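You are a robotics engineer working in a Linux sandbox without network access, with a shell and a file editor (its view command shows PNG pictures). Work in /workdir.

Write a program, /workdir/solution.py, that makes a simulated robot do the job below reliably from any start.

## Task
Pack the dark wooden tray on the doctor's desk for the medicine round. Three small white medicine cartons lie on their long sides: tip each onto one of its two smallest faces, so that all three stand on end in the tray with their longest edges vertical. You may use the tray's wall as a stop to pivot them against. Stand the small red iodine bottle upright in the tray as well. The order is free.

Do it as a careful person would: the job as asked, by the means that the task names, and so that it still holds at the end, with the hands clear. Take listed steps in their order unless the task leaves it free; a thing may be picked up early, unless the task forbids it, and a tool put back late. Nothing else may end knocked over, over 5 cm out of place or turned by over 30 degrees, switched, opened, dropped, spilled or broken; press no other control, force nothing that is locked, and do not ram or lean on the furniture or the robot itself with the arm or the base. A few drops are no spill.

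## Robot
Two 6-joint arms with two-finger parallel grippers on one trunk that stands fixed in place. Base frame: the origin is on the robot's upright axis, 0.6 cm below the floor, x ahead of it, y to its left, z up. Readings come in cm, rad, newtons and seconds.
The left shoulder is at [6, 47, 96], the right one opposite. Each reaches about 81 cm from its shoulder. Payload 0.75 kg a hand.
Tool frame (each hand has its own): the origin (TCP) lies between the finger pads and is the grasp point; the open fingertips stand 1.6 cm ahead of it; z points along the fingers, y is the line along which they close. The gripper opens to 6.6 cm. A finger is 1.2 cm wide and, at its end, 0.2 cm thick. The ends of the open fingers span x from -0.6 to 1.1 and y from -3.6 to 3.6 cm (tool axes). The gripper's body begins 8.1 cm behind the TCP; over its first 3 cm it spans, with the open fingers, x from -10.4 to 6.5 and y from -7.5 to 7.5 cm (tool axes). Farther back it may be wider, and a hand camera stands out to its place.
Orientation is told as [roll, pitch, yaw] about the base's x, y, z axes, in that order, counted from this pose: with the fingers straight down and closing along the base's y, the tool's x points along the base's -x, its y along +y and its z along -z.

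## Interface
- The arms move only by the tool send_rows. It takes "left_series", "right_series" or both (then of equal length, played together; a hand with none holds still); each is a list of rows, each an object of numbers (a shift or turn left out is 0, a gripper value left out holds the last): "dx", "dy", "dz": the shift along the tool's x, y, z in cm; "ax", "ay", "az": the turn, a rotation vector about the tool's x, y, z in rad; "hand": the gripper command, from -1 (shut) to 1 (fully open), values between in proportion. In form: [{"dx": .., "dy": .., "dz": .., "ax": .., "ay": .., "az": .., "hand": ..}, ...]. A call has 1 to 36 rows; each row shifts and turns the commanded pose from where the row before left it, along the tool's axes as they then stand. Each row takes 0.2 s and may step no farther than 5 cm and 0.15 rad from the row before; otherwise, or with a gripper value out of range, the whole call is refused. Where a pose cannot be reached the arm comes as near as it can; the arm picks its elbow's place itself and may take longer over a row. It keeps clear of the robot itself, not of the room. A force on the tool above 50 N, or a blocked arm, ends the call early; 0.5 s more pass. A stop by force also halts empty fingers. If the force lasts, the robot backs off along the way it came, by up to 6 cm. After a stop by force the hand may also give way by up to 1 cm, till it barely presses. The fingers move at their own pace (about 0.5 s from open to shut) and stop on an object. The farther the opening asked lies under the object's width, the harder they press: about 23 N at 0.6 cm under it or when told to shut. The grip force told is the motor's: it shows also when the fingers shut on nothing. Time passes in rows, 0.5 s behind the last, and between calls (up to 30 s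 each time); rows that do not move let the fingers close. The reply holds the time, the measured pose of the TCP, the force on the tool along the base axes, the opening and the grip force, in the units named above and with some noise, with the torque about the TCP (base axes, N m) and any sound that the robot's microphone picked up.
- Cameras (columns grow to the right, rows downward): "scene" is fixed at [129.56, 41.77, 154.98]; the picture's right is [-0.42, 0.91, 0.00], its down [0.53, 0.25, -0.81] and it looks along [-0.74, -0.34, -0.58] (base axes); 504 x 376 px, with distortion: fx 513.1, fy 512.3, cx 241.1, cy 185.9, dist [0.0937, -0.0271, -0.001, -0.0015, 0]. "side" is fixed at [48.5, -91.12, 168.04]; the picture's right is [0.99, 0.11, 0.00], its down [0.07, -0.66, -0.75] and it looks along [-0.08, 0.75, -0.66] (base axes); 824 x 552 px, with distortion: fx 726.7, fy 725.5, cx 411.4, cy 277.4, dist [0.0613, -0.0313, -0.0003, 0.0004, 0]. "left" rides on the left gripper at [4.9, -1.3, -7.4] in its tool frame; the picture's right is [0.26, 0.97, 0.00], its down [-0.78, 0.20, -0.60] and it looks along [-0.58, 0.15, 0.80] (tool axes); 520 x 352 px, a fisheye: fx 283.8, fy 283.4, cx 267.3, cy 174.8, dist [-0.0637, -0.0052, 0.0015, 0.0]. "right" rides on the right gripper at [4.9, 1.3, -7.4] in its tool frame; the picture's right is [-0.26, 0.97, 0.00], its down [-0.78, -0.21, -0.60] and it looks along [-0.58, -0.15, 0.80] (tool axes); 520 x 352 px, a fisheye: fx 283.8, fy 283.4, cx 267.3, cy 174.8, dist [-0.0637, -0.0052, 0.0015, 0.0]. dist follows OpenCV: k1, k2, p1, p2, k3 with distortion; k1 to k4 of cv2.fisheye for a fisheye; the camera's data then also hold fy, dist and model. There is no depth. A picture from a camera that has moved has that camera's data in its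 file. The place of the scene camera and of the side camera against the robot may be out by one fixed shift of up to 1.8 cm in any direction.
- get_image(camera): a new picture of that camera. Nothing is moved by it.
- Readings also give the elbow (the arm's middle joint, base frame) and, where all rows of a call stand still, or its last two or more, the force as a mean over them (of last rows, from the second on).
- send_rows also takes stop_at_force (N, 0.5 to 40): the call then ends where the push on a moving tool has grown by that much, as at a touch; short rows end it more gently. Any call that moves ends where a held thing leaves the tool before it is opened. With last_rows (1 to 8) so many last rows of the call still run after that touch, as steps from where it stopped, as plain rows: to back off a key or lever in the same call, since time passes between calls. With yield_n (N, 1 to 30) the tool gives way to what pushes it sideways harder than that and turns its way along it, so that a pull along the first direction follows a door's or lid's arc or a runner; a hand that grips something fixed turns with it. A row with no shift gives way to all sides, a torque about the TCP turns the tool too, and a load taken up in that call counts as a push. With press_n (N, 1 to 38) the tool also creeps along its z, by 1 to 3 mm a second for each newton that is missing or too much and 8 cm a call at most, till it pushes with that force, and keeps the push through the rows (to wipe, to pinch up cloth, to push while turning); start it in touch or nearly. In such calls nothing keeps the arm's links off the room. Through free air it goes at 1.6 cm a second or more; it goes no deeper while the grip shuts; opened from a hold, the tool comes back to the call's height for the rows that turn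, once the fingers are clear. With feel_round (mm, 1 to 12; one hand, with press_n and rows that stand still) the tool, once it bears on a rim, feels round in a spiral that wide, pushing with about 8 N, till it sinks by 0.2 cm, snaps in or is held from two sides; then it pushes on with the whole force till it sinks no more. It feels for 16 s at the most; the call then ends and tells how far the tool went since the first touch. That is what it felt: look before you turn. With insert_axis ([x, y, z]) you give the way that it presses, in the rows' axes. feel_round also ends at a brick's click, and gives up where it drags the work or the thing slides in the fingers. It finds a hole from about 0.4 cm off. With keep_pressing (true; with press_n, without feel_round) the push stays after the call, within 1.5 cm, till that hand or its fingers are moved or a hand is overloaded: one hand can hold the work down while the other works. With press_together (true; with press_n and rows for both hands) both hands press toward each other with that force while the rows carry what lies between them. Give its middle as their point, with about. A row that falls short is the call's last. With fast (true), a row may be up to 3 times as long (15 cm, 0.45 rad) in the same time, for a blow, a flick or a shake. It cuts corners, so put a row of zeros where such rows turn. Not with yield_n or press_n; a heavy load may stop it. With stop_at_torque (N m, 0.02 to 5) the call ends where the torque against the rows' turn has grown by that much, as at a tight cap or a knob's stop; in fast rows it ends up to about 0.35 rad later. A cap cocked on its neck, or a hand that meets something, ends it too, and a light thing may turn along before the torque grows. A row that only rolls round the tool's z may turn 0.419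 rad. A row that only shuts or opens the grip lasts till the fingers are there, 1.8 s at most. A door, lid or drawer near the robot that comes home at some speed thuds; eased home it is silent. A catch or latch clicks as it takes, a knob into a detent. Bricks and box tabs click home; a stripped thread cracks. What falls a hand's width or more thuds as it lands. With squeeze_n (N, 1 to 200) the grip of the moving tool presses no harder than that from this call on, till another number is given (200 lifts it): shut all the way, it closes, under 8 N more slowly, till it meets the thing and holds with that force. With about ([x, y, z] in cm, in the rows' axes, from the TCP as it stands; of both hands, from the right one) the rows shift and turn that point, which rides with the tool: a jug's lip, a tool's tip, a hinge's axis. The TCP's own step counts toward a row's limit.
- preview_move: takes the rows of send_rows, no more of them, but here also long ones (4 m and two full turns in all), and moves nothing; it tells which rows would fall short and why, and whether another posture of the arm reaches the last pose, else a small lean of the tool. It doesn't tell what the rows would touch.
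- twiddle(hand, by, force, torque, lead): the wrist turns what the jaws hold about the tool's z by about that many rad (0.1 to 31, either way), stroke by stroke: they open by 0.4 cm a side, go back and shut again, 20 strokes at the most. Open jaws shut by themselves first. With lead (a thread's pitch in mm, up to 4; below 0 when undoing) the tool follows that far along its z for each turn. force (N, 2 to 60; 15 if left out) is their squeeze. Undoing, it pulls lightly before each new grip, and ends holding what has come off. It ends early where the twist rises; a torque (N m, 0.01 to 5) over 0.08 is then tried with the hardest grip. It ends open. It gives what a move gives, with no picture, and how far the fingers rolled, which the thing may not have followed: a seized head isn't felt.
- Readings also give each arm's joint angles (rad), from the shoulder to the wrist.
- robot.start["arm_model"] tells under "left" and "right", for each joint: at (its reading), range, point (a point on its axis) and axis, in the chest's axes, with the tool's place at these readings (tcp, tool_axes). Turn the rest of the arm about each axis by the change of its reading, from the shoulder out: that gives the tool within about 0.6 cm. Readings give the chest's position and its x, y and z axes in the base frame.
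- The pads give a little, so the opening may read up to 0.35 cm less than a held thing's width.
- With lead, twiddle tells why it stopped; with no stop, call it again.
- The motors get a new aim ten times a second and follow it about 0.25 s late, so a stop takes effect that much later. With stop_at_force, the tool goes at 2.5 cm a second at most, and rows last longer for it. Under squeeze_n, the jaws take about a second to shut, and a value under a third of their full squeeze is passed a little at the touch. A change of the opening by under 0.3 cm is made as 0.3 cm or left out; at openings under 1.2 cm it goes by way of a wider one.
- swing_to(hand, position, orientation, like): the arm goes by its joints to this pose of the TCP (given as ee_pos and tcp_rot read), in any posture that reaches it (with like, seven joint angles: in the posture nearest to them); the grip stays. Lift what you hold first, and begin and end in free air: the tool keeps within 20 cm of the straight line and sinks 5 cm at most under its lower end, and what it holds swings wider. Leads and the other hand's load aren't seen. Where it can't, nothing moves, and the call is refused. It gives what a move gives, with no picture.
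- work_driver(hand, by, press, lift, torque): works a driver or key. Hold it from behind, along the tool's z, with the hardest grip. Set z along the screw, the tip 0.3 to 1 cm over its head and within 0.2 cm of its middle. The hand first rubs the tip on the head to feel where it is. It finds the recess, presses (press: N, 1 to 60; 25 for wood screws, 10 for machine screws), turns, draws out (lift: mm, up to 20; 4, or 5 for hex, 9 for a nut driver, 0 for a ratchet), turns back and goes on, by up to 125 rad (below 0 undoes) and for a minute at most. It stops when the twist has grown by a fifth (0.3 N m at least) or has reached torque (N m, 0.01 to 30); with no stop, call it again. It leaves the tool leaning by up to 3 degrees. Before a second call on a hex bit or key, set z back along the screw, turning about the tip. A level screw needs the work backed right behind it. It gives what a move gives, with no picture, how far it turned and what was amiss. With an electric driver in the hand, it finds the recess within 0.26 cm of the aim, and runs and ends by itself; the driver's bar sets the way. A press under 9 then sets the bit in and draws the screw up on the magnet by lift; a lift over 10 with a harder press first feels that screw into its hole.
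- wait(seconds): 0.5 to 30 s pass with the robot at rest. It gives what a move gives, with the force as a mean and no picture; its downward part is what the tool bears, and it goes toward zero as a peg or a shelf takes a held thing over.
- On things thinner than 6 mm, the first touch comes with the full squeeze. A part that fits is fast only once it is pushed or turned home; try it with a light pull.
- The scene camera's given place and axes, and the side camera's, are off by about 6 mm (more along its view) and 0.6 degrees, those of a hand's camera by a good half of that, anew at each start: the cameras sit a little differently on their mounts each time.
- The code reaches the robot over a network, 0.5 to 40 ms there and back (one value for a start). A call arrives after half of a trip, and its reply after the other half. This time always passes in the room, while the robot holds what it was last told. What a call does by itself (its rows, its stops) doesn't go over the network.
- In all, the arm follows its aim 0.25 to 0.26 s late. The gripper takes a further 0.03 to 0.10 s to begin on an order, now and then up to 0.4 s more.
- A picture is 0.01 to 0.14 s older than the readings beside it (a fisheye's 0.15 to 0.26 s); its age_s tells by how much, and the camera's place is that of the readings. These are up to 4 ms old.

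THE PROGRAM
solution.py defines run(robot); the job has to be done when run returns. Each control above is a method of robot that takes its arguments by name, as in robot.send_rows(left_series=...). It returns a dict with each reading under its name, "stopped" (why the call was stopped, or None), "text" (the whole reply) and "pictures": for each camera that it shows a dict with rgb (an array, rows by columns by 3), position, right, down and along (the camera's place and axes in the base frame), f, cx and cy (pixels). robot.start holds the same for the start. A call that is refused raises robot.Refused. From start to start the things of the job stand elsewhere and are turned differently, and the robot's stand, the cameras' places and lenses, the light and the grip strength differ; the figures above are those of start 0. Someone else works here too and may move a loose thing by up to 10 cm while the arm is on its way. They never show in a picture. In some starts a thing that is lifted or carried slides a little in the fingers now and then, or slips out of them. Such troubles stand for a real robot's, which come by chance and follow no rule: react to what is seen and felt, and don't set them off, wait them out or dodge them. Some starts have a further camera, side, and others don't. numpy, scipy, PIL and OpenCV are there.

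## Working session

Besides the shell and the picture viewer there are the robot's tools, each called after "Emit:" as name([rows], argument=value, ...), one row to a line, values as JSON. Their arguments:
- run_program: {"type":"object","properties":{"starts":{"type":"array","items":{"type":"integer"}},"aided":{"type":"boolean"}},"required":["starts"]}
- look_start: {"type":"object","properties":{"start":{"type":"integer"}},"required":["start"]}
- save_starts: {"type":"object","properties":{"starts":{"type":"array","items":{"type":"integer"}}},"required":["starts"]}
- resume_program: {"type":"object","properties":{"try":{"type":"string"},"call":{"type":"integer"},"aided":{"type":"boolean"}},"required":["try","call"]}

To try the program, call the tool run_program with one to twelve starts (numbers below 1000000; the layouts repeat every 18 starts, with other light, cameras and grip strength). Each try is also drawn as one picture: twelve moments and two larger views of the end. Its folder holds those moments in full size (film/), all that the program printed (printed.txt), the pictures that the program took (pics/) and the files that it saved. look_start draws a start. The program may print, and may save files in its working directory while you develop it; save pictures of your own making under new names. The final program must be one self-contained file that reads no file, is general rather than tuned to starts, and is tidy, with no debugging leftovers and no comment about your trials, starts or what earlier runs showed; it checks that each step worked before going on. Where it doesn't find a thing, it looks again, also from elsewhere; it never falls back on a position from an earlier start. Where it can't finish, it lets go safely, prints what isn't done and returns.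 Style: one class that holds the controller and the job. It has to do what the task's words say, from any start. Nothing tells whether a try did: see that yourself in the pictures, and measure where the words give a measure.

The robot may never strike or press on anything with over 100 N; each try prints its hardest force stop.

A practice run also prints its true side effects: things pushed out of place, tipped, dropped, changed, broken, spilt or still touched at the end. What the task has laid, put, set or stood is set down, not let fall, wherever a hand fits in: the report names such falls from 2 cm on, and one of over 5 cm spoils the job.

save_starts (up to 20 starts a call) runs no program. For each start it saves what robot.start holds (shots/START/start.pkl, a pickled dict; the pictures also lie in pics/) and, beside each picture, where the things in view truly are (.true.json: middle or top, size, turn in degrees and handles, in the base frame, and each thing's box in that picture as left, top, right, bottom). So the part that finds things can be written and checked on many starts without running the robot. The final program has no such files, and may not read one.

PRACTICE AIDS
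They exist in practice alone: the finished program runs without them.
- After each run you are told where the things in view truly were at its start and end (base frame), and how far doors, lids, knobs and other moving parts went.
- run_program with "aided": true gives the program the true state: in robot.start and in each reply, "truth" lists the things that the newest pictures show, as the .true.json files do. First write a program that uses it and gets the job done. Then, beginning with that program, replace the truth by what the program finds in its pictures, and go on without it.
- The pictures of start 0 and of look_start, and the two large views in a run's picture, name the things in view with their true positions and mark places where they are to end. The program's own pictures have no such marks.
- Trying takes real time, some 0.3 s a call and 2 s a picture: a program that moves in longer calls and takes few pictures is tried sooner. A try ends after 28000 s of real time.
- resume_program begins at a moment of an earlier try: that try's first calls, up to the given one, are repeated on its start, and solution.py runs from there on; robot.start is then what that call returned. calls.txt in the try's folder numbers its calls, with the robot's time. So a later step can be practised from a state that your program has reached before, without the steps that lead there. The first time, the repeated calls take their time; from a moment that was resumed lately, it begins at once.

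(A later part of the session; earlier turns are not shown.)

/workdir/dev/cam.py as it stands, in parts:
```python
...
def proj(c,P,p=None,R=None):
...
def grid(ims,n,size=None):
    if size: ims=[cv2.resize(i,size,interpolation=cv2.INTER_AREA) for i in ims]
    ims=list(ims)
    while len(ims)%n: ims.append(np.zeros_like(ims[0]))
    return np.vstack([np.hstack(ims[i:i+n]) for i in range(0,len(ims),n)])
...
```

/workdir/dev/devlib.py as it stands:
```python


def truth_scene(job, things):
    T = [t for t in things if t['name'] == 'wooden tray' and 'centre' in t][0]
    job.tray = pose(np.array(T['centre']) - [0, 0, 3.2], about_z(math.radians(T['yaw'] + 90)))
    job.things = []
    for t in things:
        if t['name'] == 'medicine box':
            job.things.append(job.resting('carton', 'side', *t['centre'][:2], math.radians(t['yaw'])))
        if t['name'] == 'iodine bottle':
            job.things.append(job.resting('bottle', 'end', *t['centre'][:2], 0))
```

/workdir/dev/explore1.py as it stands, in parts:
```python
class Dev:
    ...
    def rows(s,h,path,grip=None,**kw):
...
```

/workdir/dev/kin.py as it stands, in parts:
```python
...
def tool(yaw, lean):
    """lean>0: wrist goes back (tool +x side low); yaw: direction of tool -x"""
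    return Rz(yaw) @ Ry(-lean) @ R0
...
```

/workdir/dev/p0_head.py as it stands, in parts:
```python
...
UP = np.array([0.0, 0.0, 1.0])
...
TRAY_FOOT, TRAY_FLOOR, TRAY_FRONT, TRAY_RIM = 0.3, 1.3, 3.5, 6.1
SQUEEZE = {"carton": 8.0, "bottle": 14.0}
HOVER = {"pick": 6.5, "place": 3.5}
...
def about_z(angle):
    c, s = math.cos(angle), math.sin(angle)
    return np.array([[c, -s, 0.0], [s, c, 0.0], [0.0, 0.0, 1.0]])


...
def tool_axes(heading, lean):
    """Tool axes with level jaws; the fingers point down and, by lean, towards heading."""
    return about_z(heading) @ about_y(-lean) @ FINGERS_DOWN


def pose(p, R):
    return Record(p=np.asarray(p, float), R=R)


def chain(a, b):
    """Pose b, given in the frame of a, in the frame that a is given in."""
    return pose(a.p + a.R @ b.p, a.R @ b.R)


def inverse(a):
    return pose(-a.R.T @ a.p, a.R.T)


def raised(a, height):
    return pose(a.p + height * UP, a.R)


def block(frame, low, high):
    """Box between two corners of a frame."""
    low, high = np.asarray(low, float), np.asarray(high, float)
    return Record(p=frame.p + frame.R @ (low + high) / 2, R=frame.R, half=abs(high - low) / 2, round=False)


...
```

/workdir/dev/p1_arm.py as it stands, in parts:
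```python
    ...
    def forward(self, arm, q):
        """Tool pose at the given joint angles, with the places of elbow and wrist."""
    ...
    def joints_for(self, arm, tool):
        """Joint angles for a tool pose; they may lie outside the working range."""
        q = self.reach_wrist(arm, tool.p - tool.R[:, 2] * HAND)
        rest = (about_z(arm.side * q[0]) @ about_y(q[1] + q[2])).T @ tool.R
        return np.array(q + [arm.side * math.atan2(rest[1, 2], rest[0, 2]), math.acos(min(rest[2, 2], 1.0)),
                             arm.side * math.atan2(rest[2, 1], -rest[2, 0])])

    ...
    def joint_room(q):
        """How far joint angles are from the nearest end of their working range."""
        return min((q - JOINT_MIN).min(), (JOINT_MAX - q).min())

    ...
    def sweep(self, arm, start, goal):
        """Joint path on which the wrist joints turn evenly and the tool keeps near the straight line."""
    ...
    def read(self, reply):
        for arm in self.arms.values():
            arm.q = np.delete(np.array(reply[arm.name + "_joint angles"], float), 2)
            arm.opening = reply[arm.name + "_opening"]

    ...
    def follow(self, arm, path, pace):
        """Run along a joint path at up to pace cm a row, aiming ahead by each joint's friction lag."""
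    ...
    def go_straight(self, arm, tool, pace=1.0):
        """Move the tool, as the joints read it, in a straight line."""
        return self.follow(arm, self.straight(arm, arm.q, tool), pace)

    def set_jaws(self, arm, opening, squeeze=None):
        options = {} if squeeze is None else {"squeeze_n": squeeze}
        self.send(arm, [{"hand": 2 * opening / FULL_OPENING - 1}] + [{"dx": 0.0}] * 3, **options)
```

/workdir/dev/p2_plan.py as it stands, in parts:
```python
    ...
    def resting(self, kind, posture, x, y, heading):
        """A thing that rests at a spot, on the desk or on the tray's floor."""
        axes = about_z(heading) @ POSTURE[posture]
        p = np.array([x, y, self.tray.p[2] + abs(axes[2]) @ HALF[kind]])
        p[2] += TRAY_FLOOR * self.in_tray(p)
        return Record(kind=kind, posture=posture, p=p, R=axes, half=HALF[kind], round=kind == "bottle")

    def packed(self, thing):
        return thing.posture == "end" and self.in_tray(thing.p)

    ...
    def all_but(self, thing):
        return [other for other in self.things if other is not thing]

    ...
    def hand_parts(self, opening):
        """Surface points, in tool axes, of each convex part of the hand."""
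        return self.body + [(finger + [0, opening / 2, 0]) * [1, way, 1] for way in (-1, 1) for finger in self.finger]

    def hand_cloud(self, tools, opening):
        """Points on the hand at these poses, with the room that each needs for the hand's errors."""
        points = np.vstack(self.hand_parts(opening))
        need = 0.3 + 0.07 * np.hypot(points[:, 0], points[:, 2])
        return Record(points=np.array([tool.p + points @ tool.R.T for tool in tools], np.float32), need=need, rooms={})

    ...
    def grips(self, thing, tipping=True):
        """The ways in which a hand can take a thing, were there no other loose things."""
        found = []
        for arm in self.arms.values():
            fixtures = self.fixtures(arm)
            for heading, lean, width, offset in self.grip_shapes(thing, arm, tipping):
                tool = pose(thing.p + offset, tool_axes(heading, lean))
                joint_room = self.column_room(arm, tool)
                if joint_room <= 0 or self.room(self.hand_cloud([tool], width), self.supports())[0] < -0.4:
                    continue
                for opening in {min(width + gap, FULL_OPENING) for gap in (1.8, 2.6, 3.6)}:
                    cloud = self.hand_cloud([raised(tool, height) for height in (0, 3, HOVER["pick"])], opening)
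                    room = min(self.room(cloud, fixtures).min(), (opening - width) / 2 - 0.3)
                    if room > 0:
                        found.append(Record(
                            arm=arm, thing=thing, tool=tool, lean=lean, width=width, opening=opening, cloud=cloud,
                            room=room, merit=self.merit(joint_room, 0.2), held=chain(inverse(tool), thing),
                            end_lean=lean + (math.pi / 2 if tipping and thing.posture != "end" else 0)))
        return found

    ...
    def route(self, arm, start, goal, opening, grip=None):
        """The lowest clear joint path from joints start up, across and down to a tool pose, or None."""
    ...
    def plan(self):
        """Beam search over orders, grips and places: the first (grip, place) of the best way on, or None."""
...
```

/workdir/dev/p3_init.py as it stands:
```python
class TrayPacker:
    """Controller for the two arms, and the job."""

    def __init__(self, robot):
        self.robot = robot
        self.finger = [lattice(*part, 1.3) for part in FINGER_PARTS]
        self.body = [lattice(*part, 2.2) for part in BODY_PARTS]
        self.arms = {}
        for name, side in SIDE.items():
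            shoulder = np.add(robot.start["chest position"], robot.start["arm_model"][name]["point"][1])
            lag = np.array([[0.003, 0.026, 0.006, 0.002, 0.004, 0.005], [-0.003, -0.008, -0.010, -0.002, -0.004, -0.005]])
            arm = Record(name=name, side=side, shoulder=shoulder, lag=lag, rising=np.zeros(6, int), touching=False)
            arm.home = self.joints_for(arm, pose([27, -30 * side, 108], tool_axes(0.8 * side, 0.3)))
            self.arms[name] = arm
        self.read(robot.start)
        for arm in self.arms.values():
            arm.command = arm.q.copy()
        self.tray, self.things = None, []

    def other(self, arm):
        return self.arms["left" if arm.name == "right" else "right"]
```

View /workdir/v/a.png

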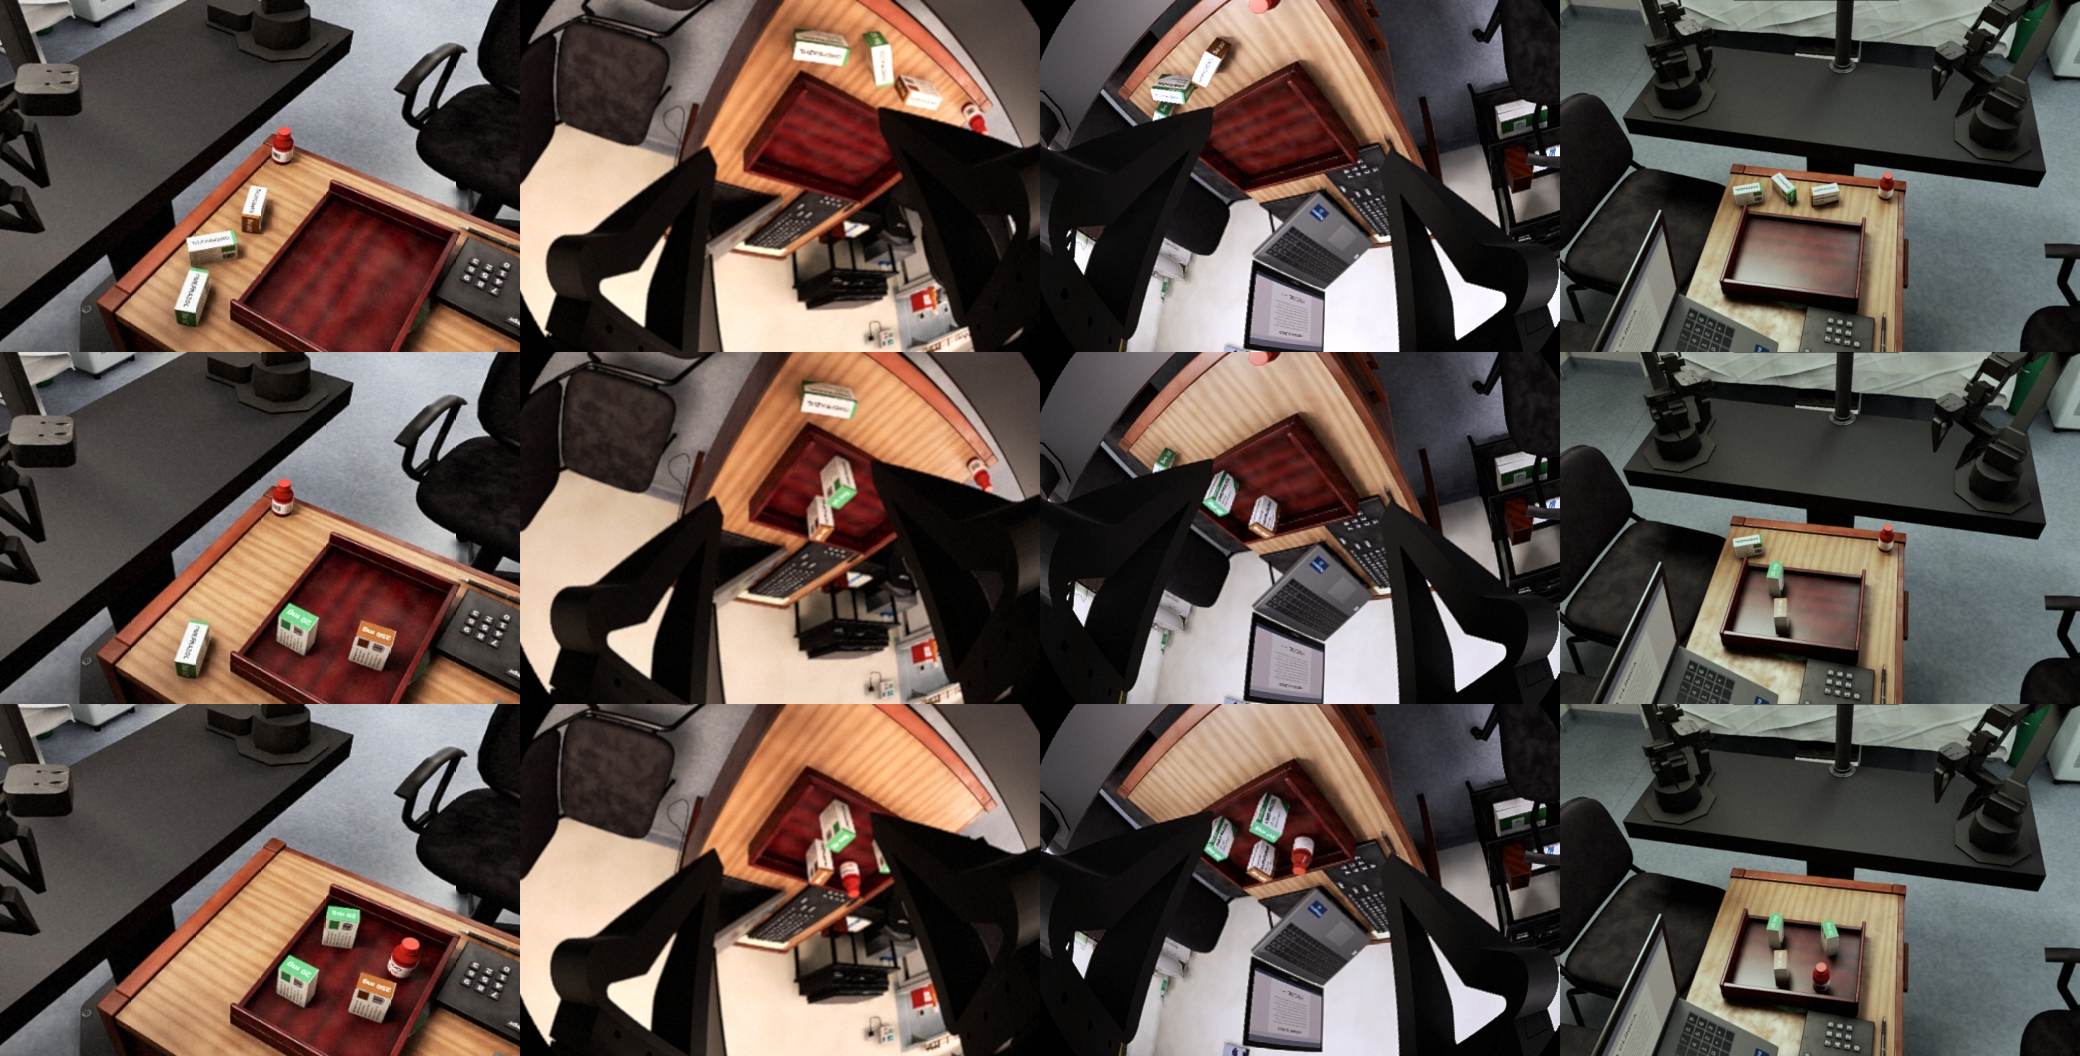

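```bash
cd /workdir/dev && cat > t8.py <<'E'
import pickle,time,sys
from cam import proj,grid
exec(''.join(open(f).read() for f in ['p0_head.py','p3_init.py','p1_arm.py','p2_plan.py','devlib.py']))
np.set_printoptions(precision=2,suppress=True,linewidth=200)
log=pickle.load(open('../runs/007_start9/log.pkl','rb'))
job=TrayPacker(Record(start=pickle.load(open(f'../shots/9/start.pkl','rb'))))
ims=[]
def mask(e):
    arm=job.arms[e['cam']]; t=job.forward(arm,e['q'][arm.name]); m=np.zeros(e['pic']['rgb'].shape[:2],np.uint8)
    for part in job.hand_parts(e['opening'][arm.name])[len(job.body):]:
        cv2.fillConvexPoly(m,cv2.convexHull(proj(e['pic'],t.p+part@t.R.T).astype(np.int32)),1)
    return m
for i in (1,2,4,7,10,44,47,50):
    e=log[i]; im=e['pic']['rgb'][:,:,::-1].copy(); im=(255*(im/255)**0.5).astype(np.uint8)
    cs,_=cv2.findContours(mask(e),cv2.RETR_LIST,cv2.CHAIN_APPROX_NONE); cv2.drawContours(im,cs,-1,(0,255,255),1); ims.append(im)
cv2.imwrite('../v/a.png',grid(ims,4))
e=log[1]; arm=job.arms['right']; m=cv2.dilate(mask(e),np.ones((15,15),np.uint8)); t=job.forward(arm,e['q']['right'])
c=e['pic']; mount=chain(inverse(t),pose(c['position'],np.c_[c['right'],c['down'],c['along']]))
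X,Y=np.meshgrid(np.arange(23,68,2.),np.arange(-26,27,2.)); P=np.c_[X.ravel(),Y.ravel(),np.full(X.size,78.)]
res=[]
for x,y,z,h,l in itertools.product((18,22,26,30),(-26,-30,-34),(108,112,116),np.arange(0.6,1.7,0.15),(0.1,0.2,0.3,0.4,0.5)):
    T=pose([x,y,z],tool_axes(h,l)); q=job.joints_for(arm,T)
    if job.joint_room(q)<0.1 or np.linalg.norm(job.forward(arm,q).p-T.p)>0.1: continue
    C=chain(T,mount); u=proj(c,P,C.p,C.R).astype(int)
    ok=(u[:,0]>10)&(u[:,0]<510)&(u[:,1]>8)&(u[:,1]<340); ok[ok]=m[u[ok,1],u[ok,0]]==0
    res.append((ok.mean(),ok[P[:,0]<46].mean(),x,y,z,h,l,job.joint_room(q)))
for z in (108,112,116):
  for r in sorted([r for r in res if r[4]==z],reverse=True)[:6]: print(np.array(r))
E
python t8.py
```

```text
[  0.85   0.89  26.   -34.   108.     1.35   0.5    0.71]
[  0.85   0.95  18.   -34.   108.     1.2    0.5    0.6 ]
[  0.85   0.97  22.   -34.   108.     1.35   0.5    0.68]
[  0.85   0.94  26.   -34.   108.     1.35   0.4    0.68]
[  0.84   0.98  30.   -34.   108.     1.5    0.4    0.65]
[  0.84   0.94  18.   -30.   108.     1.2    0.5    0.67]
[  0.89   0.94  18.   -34.   112.     1.2    0.5    0.6 ]
[  0.88   0.88  26.   -34.   112.     1.35   0.5    0.59]
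[  0.87   0.95  22.   -34.   112.     1.35   0.5    0.57]
[  0.87   0.92  18.   -30.   112.     1.2    0.5    0.71]
[  0.87   0.85  22.   -34.   112.     1.2    0.5    0.63]
[  0.87   0.93  26.   -34.   112.     1.35   0.4    0.56]
[  0.91   0.92  18.   -34.   116.     1.2    0.5    0.5 ]
[  0.9    0.9   18.   -30.   116.     1.2    0.5    0.61]
[  0.9    0.85  26.   -34.   116.     1.35   0.5    0.48]
[  0.89   0.92  26.   -34.   116.     1.35   0.4    0.44]
[  0.89   0.83  22.   -34.   116.     1.2    0.5    0.52]
[  0.89   0.91  22.   -34.   116.     1.35   0.5    0.46]
```

View /workdir/v/a.png

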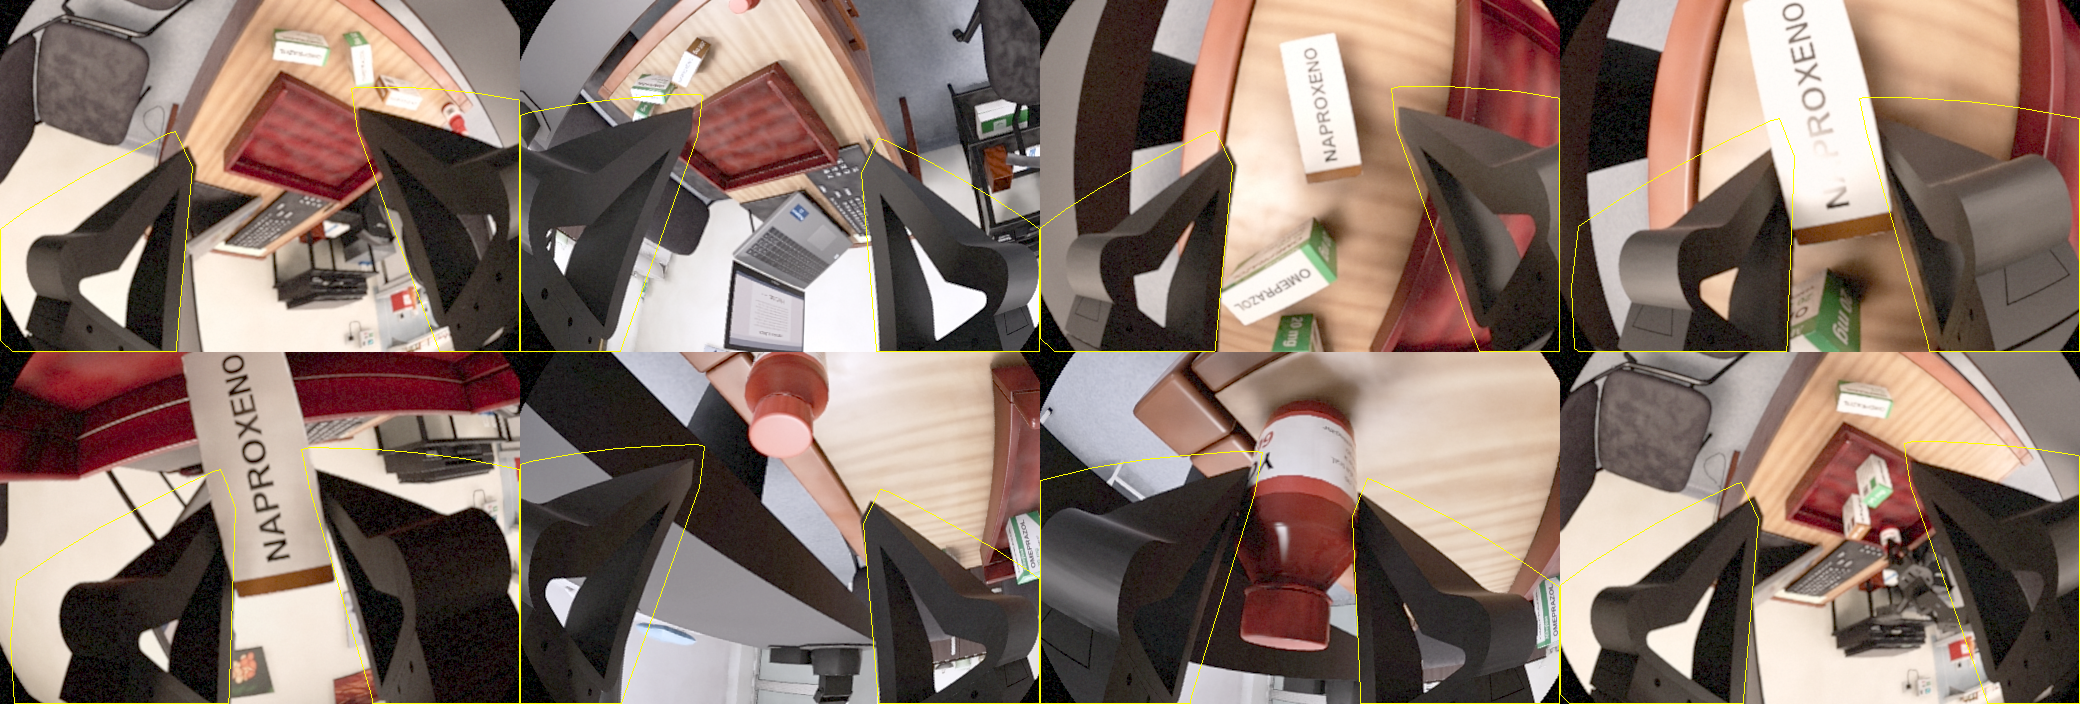

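```bash
cd /workdir/dev && python - <<'E'
import re
s=open('p3_init.py').read()
s=s.replace("pose([27, -30 * side, 108], tool_axes(0.8 * side, 0.3))","pose([22, -32 * side, 109], tool_axes(1.25 * side, 0.45))")
s=s.replace("        self.tray, self.things = None, []\n","        self.cameras = list(robot.start[\"pictures\"])\n        self.tray, self.things, self.grip = None, [], None\n")
open('p3_init.py','w').write(s)
s=open('p0_head.py').read()
s=s.replace('''def block(frame''','''def backed_off(tool, height):
    """A tool pose, raised; fingers that lean forward are also drawn back along themselves."""
    back = tool.R[:, 2] / tool.R[2, 2] if tool.R[2, 0] < 0 else UP
    return pose(tool.p + height * back, tool.R)


def block(frame''')
open('p0_head.py','w').write(s)
s=open('p2_plan.py').read()
s=s.replace("""cloud = self.hand_cloud([raised(tool, height) for height in (0, 3, HOVER["pick"])], opening)""",
"""cloud = self.hand_cloud([tool, raised(tool, 3), backed_off(tool, 3), backed_off(tool, HOVER["pick"])],
                                            opening)""")
open('p2_plan.py','w').write(s)
E
python - <<'E'
import sys; sys.path.insert(0,'/workdir/dev')
exec(open('/workdir/dev/p0_head.py').read())
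print(tool_axes(0,0.4), backed_off(pose([0,0,0],tool_axes(0,0.4)),5), backed_off(pose([0,0,0],tool_axes(0,-0.4)),5))
E
sed -n 1,60p ../runs/007_start9/printed.txt; cat ../runs/007_start9/calls.txt | head -30
```

```text
[[-0.92106099  0.          0.38941834]
 [ 0.          1.          0.        ]
 [-0.38941834  0.         -0.92106099]] namespace(p=array([-2.11396609,  0.        ,  5.        ]), R=array([[-0.92106099,  0.        ,  0.38941834],
       [ 0.        ,  1.        ,  0.        ],
       [-0.38941834,  0.        , -0.92106099]])) namespace(p=array([0., 0., 5.]), R=array([[-0.92106099,  0.        , -0.38941834],
       [ 0.        ,  1.        ,  0.        ],
       [ 0.38941834,  0.        , -0.92106099]]))
carton right [30.4  2.9 76.3] [-28.    62.    10.87] [56.38 -3.41 79.  ]
   hover err [-0.09 -0.14  0.21] [-0.3 -0.   0.4] F [-9.9, -13.9, 3.5] 6.59 0.0
      hover [30.4, 2.9, 76.3] [7.8, 3.0, 5.0] 114.0 0 [73.8, 78.8]
   near err [ 0.09  0.2  -0.13] [-0.1 -0.1 -0.2] F [3.1, 2.7, 5.9] 6.59 0.2
      near [30.4, 2.9, 76.3] [7.8, 3.0, 5.0] 114.0 0 [73.8, 78.8]
   grip err [-0.24  0.01  0.01] [0.3 0.  0.4] F [-0.3, -1.6, 5.8] 6.59 0.0
      at [30.4, 2.9, 76.3] [7.8, 3.0, 5.0] 114.0 0 [73.8, 78.8]
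   shut err [-0.29 -0.13 -0.28] [-0.1  0.2  0.2] F [-0.8, -2.6, 4.8] 2.92 6.8
      shut [30.0, 2.7, 76.3] [7.8, 3.0, 5.0] 116.0 1 [73.8, 78.8]
   lift err [-0.13 -0.06 -0.96] [-0.9  0.9 -0. ] F [-1.1, -1.4, -9.7] 2.92 6.9
      lifted [30.1, 2.9, 82.0] [7.8, 3.0, 5.0] 115.0 0 [79.5, 84.5]
   over err [-0.24  0.15 -0.11] [-0.2  0.3  0.2] F [-7.0, -7.3, 5.8] 2.92 7.3
      over [55.1, -3.0, 82.1] [7.8, 3.0, 5.0] -125.0 88 [78.1, 86.1]
   low err [-0.13 -0.1  -0.38] [-0.3  0.5  0.2] F [-11.7, -13.4, 7.5] 2.92 7.0
      low [55.2, -3.3, 79.5] [7.8, 3.0, 5.0] -126.0 88 [75.5, 83.6]
   down0.4 err [0.05 0.14 0.06] [0.2 0.4 0.1] F [-11.5, -14.4, 7.1] 2.92 6.9
      down [55.4, -3.0, 79.2] [7.8, 3.0, 5.0] -132.0 88 [75.2, 83.2]
   down-0.2 err [0.13 0.29 0.54] [ 0.9 -0.3  0.3] F [-0.2, 0.7, 6.4] 2.92 6.7
      down [55.5, -2.9, 79.0] [7.8, 3.0, 5.0] -129.0 89 [75.1, 83.0]
   down-0.8 err [0.11 0.24 0.69] [ 0.9 -0.3  0.2] F [-6.7, -7.1, 11.9] 2.94 7.6
      down [55.5, -2.9, 79.0] [7.8, 3.0, 5.0] -173.0 90 [75.1, 82.9]
   open err [ 0.18  0.11 -0.19] [ 0.7 -0.3  0.1] F [-3.7, -5.1, 1.5] 6.02 0.0
      open [55.5, -2.9, 79.0] [7.8, 3.0, 5.0] 25.0 90 [75.1, 82.9]
   up err [-0.1   0.01 -0.4 ] [0.2 0.7 0. ] F [2.5, 4.2, -8.7] 6.02 0.1
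      up [55.5, -2.9, 79.0] [7.8, 3.0, 5.0] 25.0 90 [75.1, 82.9]
carton right [30.1 -8.5 76.3] [-20.    70.    -0.38] [46.07 -7.45 79.  ]
   hover err [-0.21 -0.01  0.26] [-0.1  0.  -0.7] F [-13.0, -19.5, 0.7] 6.59 0.2
      hover [30.1, -8.5, 76.3] [7.8, 3.0, 5.0] -130.0 0 [73.8, 78.8]
   near err [ 0.13 -0.   -0.17] [-0.2 -0.3  0.6] F [3.1, 5.2, 4.3] 6.59 0.2
      near [30.1, -8.5, 76.3] [7.8, 3.0, 5.0] -130.0 0 [73.8, 78.8]
   grip err [0.02 0.   0.05] [-0.3 -0.   0.5] F [1.3, 2.3, 6.8] 6.59 0.0
      at [30.1, -8.5, 76.3] [7.8, 3.0, 5.0] -130.0 0 [73.8, 78.8]
   shut err [-0.01 -0.22 -0.38] [-0.6  0.3  0.2] F [4.6, 7.4, 3.7] 2.92 6.7
      shut [30.4, -8.7, 76.3] [7.8, 3.0, 5.0] -128.0 0 [73.8, 78.8]
   lift err [-0.01 -0.1  -1.21] [-1.1  0.8  0.1] F [-1.1, -1.8, -10.1] 2.92 6.8
      lifted [30.3, -8.6, 81.9] [7.8, 3.0, 5.0] -128.0 1 [79.3, 84.4]
   over err [-0.26 -0.09 -0.14] [-0.   0.3  0.2] F [-3.8, -7.4, 6.9] 2.92 6.9
      over [45.0, -7.2, 82.4] [7.8, 3.0, 5.0] -93.0 90 [78.4, 86.3]
   low err [ 0.22 -0.07 -0.07] [-0.3  0.3  0.1] F [-6.4, -13.0, 6.6] 2.92 7.1
      low [45.4, -7.2, 80.1] [7.8, 3.0, 5.0] -95.0 90 [76.1, 84.0]
   down0.4 err [ 0.02 -0.15 -0.03] [-0.1 -0.1 -0.1] F [-4.8, -12.5, 7.3] 2.92 6.9
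      down [45.2, -7.3, 79.4] [7.8, 3.0, 5.0] -79.0 90 [75.5, 83.4]
   down-0.2 err [0.07 0.21 0.14] [0.4 0.  0.3] F [-6.5, -12.2, 8.7] 2.92 7.2
      down [45.2, -6.9, 79.0] [7.8, 3.0, 5.0] -87.0 90 [75.1, 82.9]
   down-0.8 err [0.06 0.17 0.55] [ 0.8 -0.6 -0. ] F [-5.9, -13.4, 12.6] 2.94 7.5
      down [45.2, -6.9, 79.0] [7.8, 3.0, 5.0] -12.0 90 [75.1, 82.9]
   open err [-0.01  0.01 -0.76] [ 0.4 -0.4 -0.1] F [-3.9, -9.4, 8.1] 6.02 0.1
      open [45.2, -6.9, 79.0] [7.8, 3.0, 5.0] 30.0 90 [75.1, 82.9]
   up err [-0.03 -0.04 -0.01] [0.2 0.3 0. ] F [5.9, 11.4, -10.8] 6.02 0.3
      up [45.2, -6.9, 79.0] [7.8, 3.0, 5.0] 30.0 90 [75.1, 82.9]
bottle left [25.3  19.5  78.05] [ 22.   22.  -23.7] [55.83  7.08 79.35]
   hover err [-0.02 -0.15  0.26] [-0.2 -0.2 -0.3] F [2.7, -0.6, 6.0] 6.59 0.0
      hover [25.3, 19.5, 78.0] [4.0, 4.0, 8.5] -137.0 0 [73.8, 82.3]
   near err [-0.   -0.11 -0.06] [-0.1 -0.1 -0.3] F [1.3, -2.4, 6.4] 6.59 0.1
      near [25.3, 19.5, 78.0] [4.0, 4.0, 8.5] -137.0 0 [73.8, 82.3]
   grip err [0.03 0.12 0.03] [0.1 0.1 0. ] F [3.0, -2.0, 5.3] 6.59 0.2
      at [25.3, 19.5, 78.0] [4.0, 4.0, 8.5] -137.0 0 [73.8, 82.3]
   shut err [-0.02  0.25 -0.14] [0.2 0.1 0.1] F [-0.6, -0.3, 3.5] 3.83 13.8
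      shut [25.4, 19.4, 78.0] [4.0, 4.0, 8.5] -137.0 0 [73.8, 82.3]
   lift err [ 0.02  0.01 -0.37] [0.6 0.4 0.1] F [0.6, 0.0, -10.1] 3.83 13.9
1 3.0 s send_rows
2 5.5 s send_rows
3 5.5 s get_image
4 5.5 s get_image
5 5.5 s get_image
6 5.5 s get_image
7 10.2 s send_rows
8 14.9 s send_rows
9 14.9 s get_image
10 16.8 s send_rows
11 16.8 s get_image
12 18.7 s send_rows
13 18.8 s get_image
14 22.5 s send_rows
15 22.5 s get_image
16 25.0 s send_rows
17 25.0 s get_image
18 32.4 s send_rows
19 32.4 s get_image
20 32.4 s get_image
21 32.4 s get_image
22 32.4 s get_image
23 34.1 s send_rows
24 34.1 s get_image
25 34.1 s get_image
26 35.2 s send_rows
27 35.2 s get_image
28 36.6 s send_rows
29 36.6 s get_image
30 38.1 s send_rows
```

```bash
cd /workdir/dev && cat > aided2.py <<'E'

import pickle
np.set_printoptions(precision=2,suppress=True,linewidth=200)
def loose(tr): return [t for t in tr if 'centre' in t and t['name'][:3] in('med','iod','woo')]
class Aided(TrayPacker):
    log=[]; seen=[]
    def snap(s,tag,cams,arm=None):
        got={}
        for c in cams:
            r=s.robot.get_image(camera=c)
            for t in loose(r['truth']): got[tuple(t['centre'])]=t
            s.log.append(dict(tag=tag,cam=c,pic=r['pictures'][c],truth=loose(r.get('truth')),arm=arm and arm.name,q={n:a.q.copy() for n,a in s.arms.items()},opening={n:a.opening for n,a in s.arms.items()},
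                 grip=s.grip and dict(p=s.grip.held.p,R=s.grip.held.R,kind=s.grip.thing.kind),n=s.count))
        s.count+=1
        s.seen=list(got.values())
        if arm:
            t=s.forward(arm,arm.q); near=[x for x in s.seen if x['name'][:3]!='woo']
            if near:
                x=min(near,key=lambda x:np.linalg.norm(x['centre']-t.p)); s.near=x
                print('   ',tag,x['centre'],'tool',((x['centre']-t.p)@t.R).round(1),x['yaw'],x['tilt'],x['foot_top_z'][0],'op',arm.opening)
    def scene(s):
        old=s.things
        T=[t for t in s.seen if t['name']=='wooden tray'][0]
        s.tray=pose(np.array(T['centre'])-[0,0,3.2],about_z(math.radians(T['yaw']+90))); s.things=[]
        for t in s.seen:
            h=t['foot_top_z'][1]-t['foot_top_z'][0]; yaw=math.radians(t['yaw'])
            if t['name']=='medicine box':
                po='end' if h>7 else 'side' if h>4.3 else 'flat'
                if po=='end':
                    o=[o for o in old if o.posture=='end' and np.linalg.norm(o.p-t['centre'])<3]
                    yaw=math.atan2(*o[0].R[1::-1,0]) if o else 0
                s.things.append(s.resting('carton',po,*t['centre'][:2],yaw))
            if t['name']=='iodine bottle': s.things.append(s.resting('bottle','end' if h>7 else 'side',*t['centre'][:2],yaw))
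    def moved(s,thing):
        return min(np.linalg.norm((x['centre']-thing.p)[:2]) for x in s.seen)>1.0
    def send(s,arm,rows,**o):
        for first in range(0,len(rows),36):
            s.reply=reply=s.robot.send_rows(**{arm.name+'_series':rows[first:first+36]},**o); s.read(reply)
            if reply['stopped']: print('STOP',reply['stopped']); arm.command=arm.q.copy(); return False
        return True
    def home(s,arm):
        path=s.route(arm,arm.q,s.forward(arm,arm.home),arm.opening)
        if path is None:
            print('no route home'); s.go_straight(arm,raised(s.forward(arm,arm.q),8)); path=s.sweep(arm,arm.q,arm.home)
        s.follow(arm,path,3.0)
    def one(s,g,pl):
        arm=g.arm
        print(g.thing.kind,g.thing.posture,arm.name,g.thing.p,np.degrees([g.lean,pl.lean,pl.spot[2]]),pl.thing.p)
        s.set_jaws(arm,g.opening)
        s.follow(arm,s.route(arm,arm.q,backed_off(g.tool,HOVER['pick']),g.opening),3.0); s.snap('hover',s.cameras,arm)
        if s.moved(g.thing): print('MOVED at hover'); return
        s.go_straight(arm,backed_off(g.tool,2.5)); s.snap('near',[arm.name],arm)
        if s.moved(g.thing): print('MOVED at near'); return
        s.go_straight(arm,g.tool,0.6); s.snap('at',[arm.name],arm)
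        s.set_jaws(arm,0,SQUEEZE[g.thing.kind]); s.grip=g; s.snap('shut',[arm.name],arm)
        ok=arm.opening>1.5 and s.go_straight(arm,raised(g.tool,HOVER['pick'])); s.snap('lifted',[arm.name],arm)
        ok=ok and arm.opening>1.5 and s.follow(arm,s.route(arm,arm.q,raised(pl.tool,HOVER['place']),g.width,g),2.0); s.snap('over',s.cameras,arm)
        if not ok or arm.opening<1.5:
            print('LOST'); s.grip=None; s.set_jaws(arm,5); s.go_straight(arm,raised(s.forward(arm,arm.q),4)); return
        drop=s.near['foot_top_z'][0]-s.tray.p[2]-TRAY_FLOOR
        end=raised(s.forward(arm,arm.q),-drop)
        s.go_straight(arm,raised(end,1.2),0.6); s.snap('low',[arm.name],arm)
        arm.touching=True; out=[]
        for h in (0.6,0.1,-0.4,-0.9):
            s.go_straight(arm,raised(end,h),0.4); out.append((round(s.forward(arm,arm.q).p[2]-end.p[2],2),s.reply[arm.name+'_ft_force'][2]))
        print('    down',' '.join(f'{a}/{b}' for a,b in out)); s.snap('down',[arm.name],arm)
        s.set_jaws(arm,min(g.width+3,6.6)); arm.touching=False; s.grip=None
        s.go_straight(arm,raised(end,7))
        s.things=s.all_but(g.thing)+[pl.thing]
    def run(s):
        s.count=0
        for a in s.arms.values(): s.follow(a,s.sweep(a,a.q,a.home),3.0)
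        for i in range(8):
            s.snap('survey',s.cameras); s.scene()
            w=s.plan()
            if not w: break
            s.one(*w.first); s.grip=None; s.home(w.first[0].arm)
        print('END',[(t.posture,s.packed(t)) for t in s.things])
def run(robot):
    j=Aided(robot)
    try: j.run()
    finally: pickle.dump(j.log,open('log.pkl','wb'))
E
cat p0_head.py p3_init.py p1_arm.py p2_plan.py devlib.py aided2.py > ../solution.py
```

```text
(no output)
```

Emit:
run_program(starts=[0,2], aided=true)

```text
start 0: the program ran to its end; ended at 174 s after 140 calls; force stops 0; side effects: none; picture: runs/008_start0/film.png
truly, at the start (base frame, cm): medicine box middle [41.1, -18.9, 77.1], turned 51.0 degrees; wooden tray middle [59.0, 1.8, 77.8], turned -87.0 degrees; medicine box middle [38.2, -5.0, 77.1], turned 57.0 degrees; medicine box middle [41.1, 5.0, 77.1], turned 63.0 degrees; iodine bottle middle [36.0, 12.6, 78.8], turned -72.0 degrees; wooden tray top [59.0, 1.8, 75.9], turned -87.0 degrees; mouse mat middle [60.3, 2.5, 74.7], turned -157.0 degrees; desk upper drawer middle [49.6, 10.3, 59.9], slid to 0.0 (shut 0.0, open 33.0); keyboard three key middle [73.6, 16.9, 76.2], slid to -0.0 (shut 0.0, open 0.2); keyboard six key middle [73.7, 14.8, 76.3], slid to -0.0 (shut 0.0, open 0.2); keyboard nine key middle [73.7, 12.7, 76.4], slid to -0.0 (shut 0.0, open 0.2); keyboard two key middle [75.7, 17.0, 76.2], slid to -0.0 (shut 0.0, open 0.2); keyboard five key middle [75.8, 14.9, 76.3], slid to -0.0 (shut 0.0, open 0.2); keyboard eight key middle [75.8, 12.8, 76.4], slid to -0.0 (shut 0.0, open 0.2)
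truly, at the end (base frame, cm): medicine box middle [53.6, -5.5, 79.8], turned 167.0 degrees; wooden tray middle [59.0, 1.8, 77.8], turned -87.0 degrees; medicine box middle [64.7, 2.6, 79.8], turned 167.0 degrees; medicine box middle [54.8, 2.3, 79.8], turned -13.0 degrees; iodine bottle middle [57.3, 8.5, 80.1], turned -10.0 degrees; wooden tray top [59.0, 1.8, 75.9], turned -87.0 degrees
truly, parts that move: desk upper drawer slides from 0 (shut) to 330 (open) mm: 0 at the start, 0 to 0 on the way, 0 at the end; keyboard three key slides from 0 (shut) to 2 (open) mm: -0 at the start, -0 to -0 on the way, -0 at the end; keyboard six key slides from 0 (shut) to 2 (open) mm: -0 at the start, -0 to -0 on the way, -0 at the end; keyboard nine key slides from 0 (shut) to 2 (open) mm: -0 at the start, -0 to -0 on the way, -0 at the end; keyboard two key slides from 0 (shut) to 2 (open) mm: -0 at the start, -0 to -0 on the way, -0 at the end; keyboard five key slides from 0 (shut) to 2 (open) mm: -0 at the start, -0 to -0 on the way, -0 at the end; keyboard eight key slides from 0 (shut) to 2 (open) mm: -0 at the start, -0 to -0 on the way, -0 at the end; keyboard seven key slides from 0 (shut) to 2 (open) mm: -0 at the start, -0 to -0 on the way, -0 at the end
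shut [38.0, -4.9, 77.1] tool [ 0.3 -0.   1. ] 56.0 0 74.6 op 2.94
    lifted [37.8, -4.6, 81.8] tool [0.2 0.  0.9] 55.0 1 79.3 op 2.92
    over [64.5, 2.6, 82.4] tool [-0.   0.9  1.6] -96.0 89 78.5 op 2.92
    low [64.5, 2.6, 81.2] tool [-0.1  0.8  1.6] -104.0 90 77.2 op 2.92
    down 0.43/8.9 -0.03/8.9 -0.04/9.8 -0.04/10.5
    down [64.7, 2.5, 79.8] tool [-0.1  0.8  1.6] -113.0 90 75.9 op 2.92
bottle end left [36.   12.6  78.85] [ 22.    22.   -36.81] [57.14  8.71 80.15]
    hover [36.0, 12.6, 78.8] tool [-0.2  0.2  7.5] -72.0 0 74.6 op 6.6
    near [36.0, 12.6, 78.8] tool [ 0.3 -0.3  3.3] -72.0 0 74.6 op 6.6
    at [36.0, 12.6, 78.8] tool [0.2 0.1 0.4] -72.0 0 74.6 op 6.6
    shut [36.2, 12.5, 78.9] tool [0.3 0.1 0.2] -72.0 0 74.6 op 3.83
    lifted [35.4, 12.7, 84.0] tool [0.3 0.1 0.3] -74.0 1 79.7 op 3.83
    over [57.1, 8.6, 83.8] tool [0.4 0.2 0.5] -10.0 1 79.6 op 3.83
    low [57.1, 8.6, 81.3] tool [0.4 0.2 0.5] -10.0 1 77.0 op 3.83
    down 0.64/5.9 0.17/4.2 0.01/10.1 0.03/8.9
    down [57.3, 8.5, 80.1] tool [0.4 0.2 0.5] -10.0 0 75.9 op 3.83
carton side right [ 41.1 -18.9  77.1] [-20.    70.    -4.34] [54.37 -5.45 79.8 ]
    hover [41.1, -18.9, 77.1] tool [-0.9 -0.1  7.9] 51.0 0 74.6 op 6.6
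    near [41.1, -18.9, 77.1] tool [0.6 0.  4.6] 51.0 0 74.6 op 6.6
    at [41.1, -18.9, 77.1] tool [ 1.2 -0.2  1.6] 51.0 0 74.6 op 6.6
    shut [40.6, -18.5, 77.1] tool [1.1 0.5 1.5] 52.0 0 74.6 op 2.94
    lifted [40.6, -18.7, 82.3] tool [1.2 0.4 1.5] 53.0 1 79.7 op 2.94
    over [53.4, -5.8, 82.9] tool [ 2.  -0.3  1.1] 23.0 87 78.8 op 2.94
    low [53.4, -5.7, 81.3] tool [ 2.1 -0.3  1.1] 22.0 87 77.2 op 2.94
    down 0.6/5.9 -0.08/7.1 -0.05/10.1 -0.3/9.9
    down [53.6, -5.5, 79.8] tool [ 1.9 -0.3  1.1] -139.0 90 75.9 op 2.92
carton side left [41.1  5.  77.1] [-20.    70.   -13.43] [54.01  1.54 79.8 ]
    hover [41.1, 5.0, 77.1] tool [-1.  -0.5  8.5] 63.0 0 74.6 op 6.6
    near [41.1, 5.0, 77.1] tool [0.5 0.  3.8] 63.0 0 74.6 op 6.6
    at [41.1, 5.0, 77.1] tool [ 1.5 -0.1  2.1] 63.0 0 74.6 op 6.6
    shut [40.9, 5.2, 77.1] tool [ 1.8 -0.1  1.7] 61.0 0 74.6 op 2.94
    lifted [40.8, 5.4, 82.5] tool [ 1.8 -0.1  1.7] 60.0 2 79.9 op 2.94
    over [54.6, 2.4, 83.3] tool [1.3 1.  2. ] 117.0 89 79.3 op 2.94
    low [54.6, 2.7, 80.5] tool [1.3 0.9 2.1] 121.0 88 76.4 op 2.94
    down 0.67/5.9 0.47/4.4 -0.17/7.8 -0.09/9.0
    down [54.7, 2.1, 79.8] tool [1.4 0.8 2. ] 78.0 90 75.9 op 2.92
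END [('end', np.True_), ('end', np.True_), ('end', np.True_), ('end', np.True_)]

start 2: the program ran to its end; ended at 175 s after 141 calls; force stops 0; side effects: none; picture: runs/008_start2/film.png
truly, at the start (base frame, cm): medicine box middle [42.6, -15.6, 76.1], turned -82.0 degrees; wooden tray middle [57.0, 4.9, 76.7], turned -87.0 degrees; medicine box middle [39.2, -2.8, 76.1], turned -133.0 degrees; medicine box middle [32.9, 13.0, 76.1], turned -112.0 degrees; iodine bottle middle [40.0, 21.2, 77.8], turned -93.0 degrees; wooden tray top [57.0, 4.9, 74.9], turned -87.0 degrees; mouse mat middle [58.3, 5.6, 73.7], turned -157.0 degrees
truly, at the end (base frame, cm): medicine box middle [52.7, -2.6, 78.7], turned 180.0 degrees; wooden tray middle [57.1, 4.9, 76.7], turned -87.0 degrees; medicine box middle [60.0, 2.7, 78.7], turned 0.0 degrees; medicine box middle [61.0, 12.0, 78.7], turned 180.0 degrees; iodine bottle middle [52.3, 8.2, 79.1], turned -145.0 degrees; wooden tray top [57.1, 4.9, 74.9], turned -87.0 degrees
truly, parts that move: desk upper drawer slides from 0 (shut) to 330 (open) mm: 0 at the start, 0 to 0 on the way, 0 at the end; keyboard nine key slides from 0 (shut) to 2 (open) mm: -0 at the start, -0 to -0 on the way, -0 at the end; keyboard six key slides from 0 (shut) to 2 (open) mm: -0 at the start, -0 to -0 on the way, -0 at the end; keyboard eight key slides from 0 (shut) to 2 (open) mm: -0 at the start, -0 to -0 on the way, -0 at the end; keyboard three key slides from 0 (shut) to 2 (open) mm: -0 at the start, -0 to -0 on the way, -0 at the end; keyboard five key slides from 0 (shut) to 2 (open) mm: -0 at the start, -0 to -0 on the way, -0 at the end; keyboard seven key slides from 0 (shut) to 2 (open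) mm: -0 at the start, -0 to -0 on the way, -0 at the end; keyboard two key slides from 0 (shut) to 2 (open) mm: -0 at the start, -0 to -0 on the way, -0 at the end
tool [ 1.4 -0.2  1.5] -133.0 0 73.6 op 2.96
    lifted [39.1, -2.6, 80.5] tool [ 1.5 -0.1  1.5] -133.0 2 77.9 op 2.96
    over [59.8, 3.0, 82.5] tool [1.5 1.2 1.2] -70.0 91 78.5 op 2.96
    low [59.9, 3.1, 80.1] tool [1.5 1.2 1.2] -76.0 91 76.1 op 2.96
    down 0.54/6.1 0.12/8.7 0.06/9.4 0.03/9.1
    down [60.0, 2.7, 78.8] tool [1.5 1.2 1.1] -143.0 90 74.8 op 2.96
carton side right [ 42.6 -15.6  76. ] [-36.    54.    -1.16] [52.37 -2.45 78.7 ]
    hover [42.6, -15.6, 76.1] tool [-3.3  0.   7.4] -82.0 0 73.6 op 6.6
    near [42.6, -15.6, 76.1] tool [-0.8 -0.2  4.1] -82.0 0 73.6 op 6.6
    at [42.6, -15.6, 76.1] tool [1.  0.  2.1] -82.0 0 73.6 op 6.6
    shut [42.5, -15.6, 76.1] tool [ 1.  -0.1  2.1] -82.0 0 73.6 op 2.98
    lifted [42.1, -15.4, 81.3] tool [ 0.9 -0.1  2.1] -81.0 1 78.8 op 2.96
    over [52.5, -2.6, 82.3] tool [ 0.5 -0.1  2.1] 87.0 90 78.3 op 2.96
    low [52.6, -2.5, 80.2] tool [ 0.6 -0.1  2.1] 101.0 90 76.3 op 2.96
    down 0.8/5.6 -0.1/5.7 0.0/8.1 0.05/12.1
    down [52.7, -2.5, 78.8] tool [ 0.6 -0.1  2.1] 90.0 90 74.8 op 2.96
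carton side left [32.9 13.  76. ] [-36.    54.    -1.75] [62.23 12.18 78.7 ]
    hover [32.9, 13.0, 76.1] tool [-2.8 -0.1  7.9] -112.0 0 73.6 op 6.6
    near [32.9, 13.0, 76.1] tool [-0.6  0.1  4.1] -112.0 0 73.6 op 6.6
    at [32.9, 13.0, 76.1] tool [ 0.8 -0.2  2.2] -112.0 0 73.6 op 6.6
    shut [32.6, 13.1, 76.1] tool [ 0.9 -0.6  2.2] -108.0 0 73.6 op 2.96
    lifted [32.3, 13.9, 81.1] tool [ 0.9 -0.6  2.3] -109.0 3 78.4 op 2.96
    over [61.1, 12.4, 81.5] tool [1.7 0.5 1.7] 38.0 84 77.2 op 2.96
    low [61.2, 12.5, 80.2] tool [1.7 0.5 1.8] 37.0 84 75.9 op 2.96
    down 0.67/6.1 0.12/6.7 -0.06/8.5 -0.05/10.1
    down [61.3, 12.3, 79.0] tool [1.7 0.6 1.8] 36.0 85 74.8 op 2.96
bottle end left [40.   21.2  77.75] [ 22.    22.   -40.22] [51.92  8.13 79.05]
    hover [40.0, 21.2, 77.8] tool [ 0.8 -0.   7.7] -93.0 0 73.6 op 6.6
    near [40.0, 21.2, 77.8] tool [0.  0.2 3.2] -93.0 0 73.6 op 6.6
    at [40.0, 21.2, 77.8] tool [ 0.2 -0.   0.4] -93.0 0 73.6 op 6.6
    shut [39.9, 21.4, 77.8] tool [0.4 0.2 0.3] -91.0 0 73.6 op 3.81
    lifted [39.3, 21.4, 83.5] tool [0.4 0.1 0.2] -91.0 1 79.2 op 3.79
    over [52.0, 8.4, 82.5] tool [0.1 0.2 0.1] -144.0 2 78.2 op 3.79
    low [52.0, 8.4, 80.3] tool [0.2 0.1 0.1] -144.0 2 76.0 op 3.79
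    down 0.66/4.9 0.37/4.0 -0.02/6.3 -0.04/6.5
    down [52.3, 8.3, 79.1] tool [0.1 0.2 0. ] -145.0 0 74.8 op 3.79
END [('end', np.True_), ('end', np.True_), ('end', np.True_), ('end', np.True_)]
```

```bash
cd /workdir/dev && python - <<'E'
s=open('aided2.py').read()
s=s.replace("def loose(tr)","""import builtins
NOTES=open('notes.txt','w')
def print(*a):
    builtins.print(*a,file=NOTES,flush=True)
    if str(a[0])[:4] in('STOP','MOVE','LOST','END','no r'): builtins.print(*a)
def loose(tr)""")
s=s.replace("print('END',[(t.posture,s.packed(t)) for t in s.things])","print('END',sum(bool(s.packed(t)) for t in s.things))")
open('aided2.py','w').write(s)
E
cat p0_head.py p3_init.py p1_arm.py p2_plan.py devlib.py aided2.py > ../solution.py
```

```text
(no output)
```

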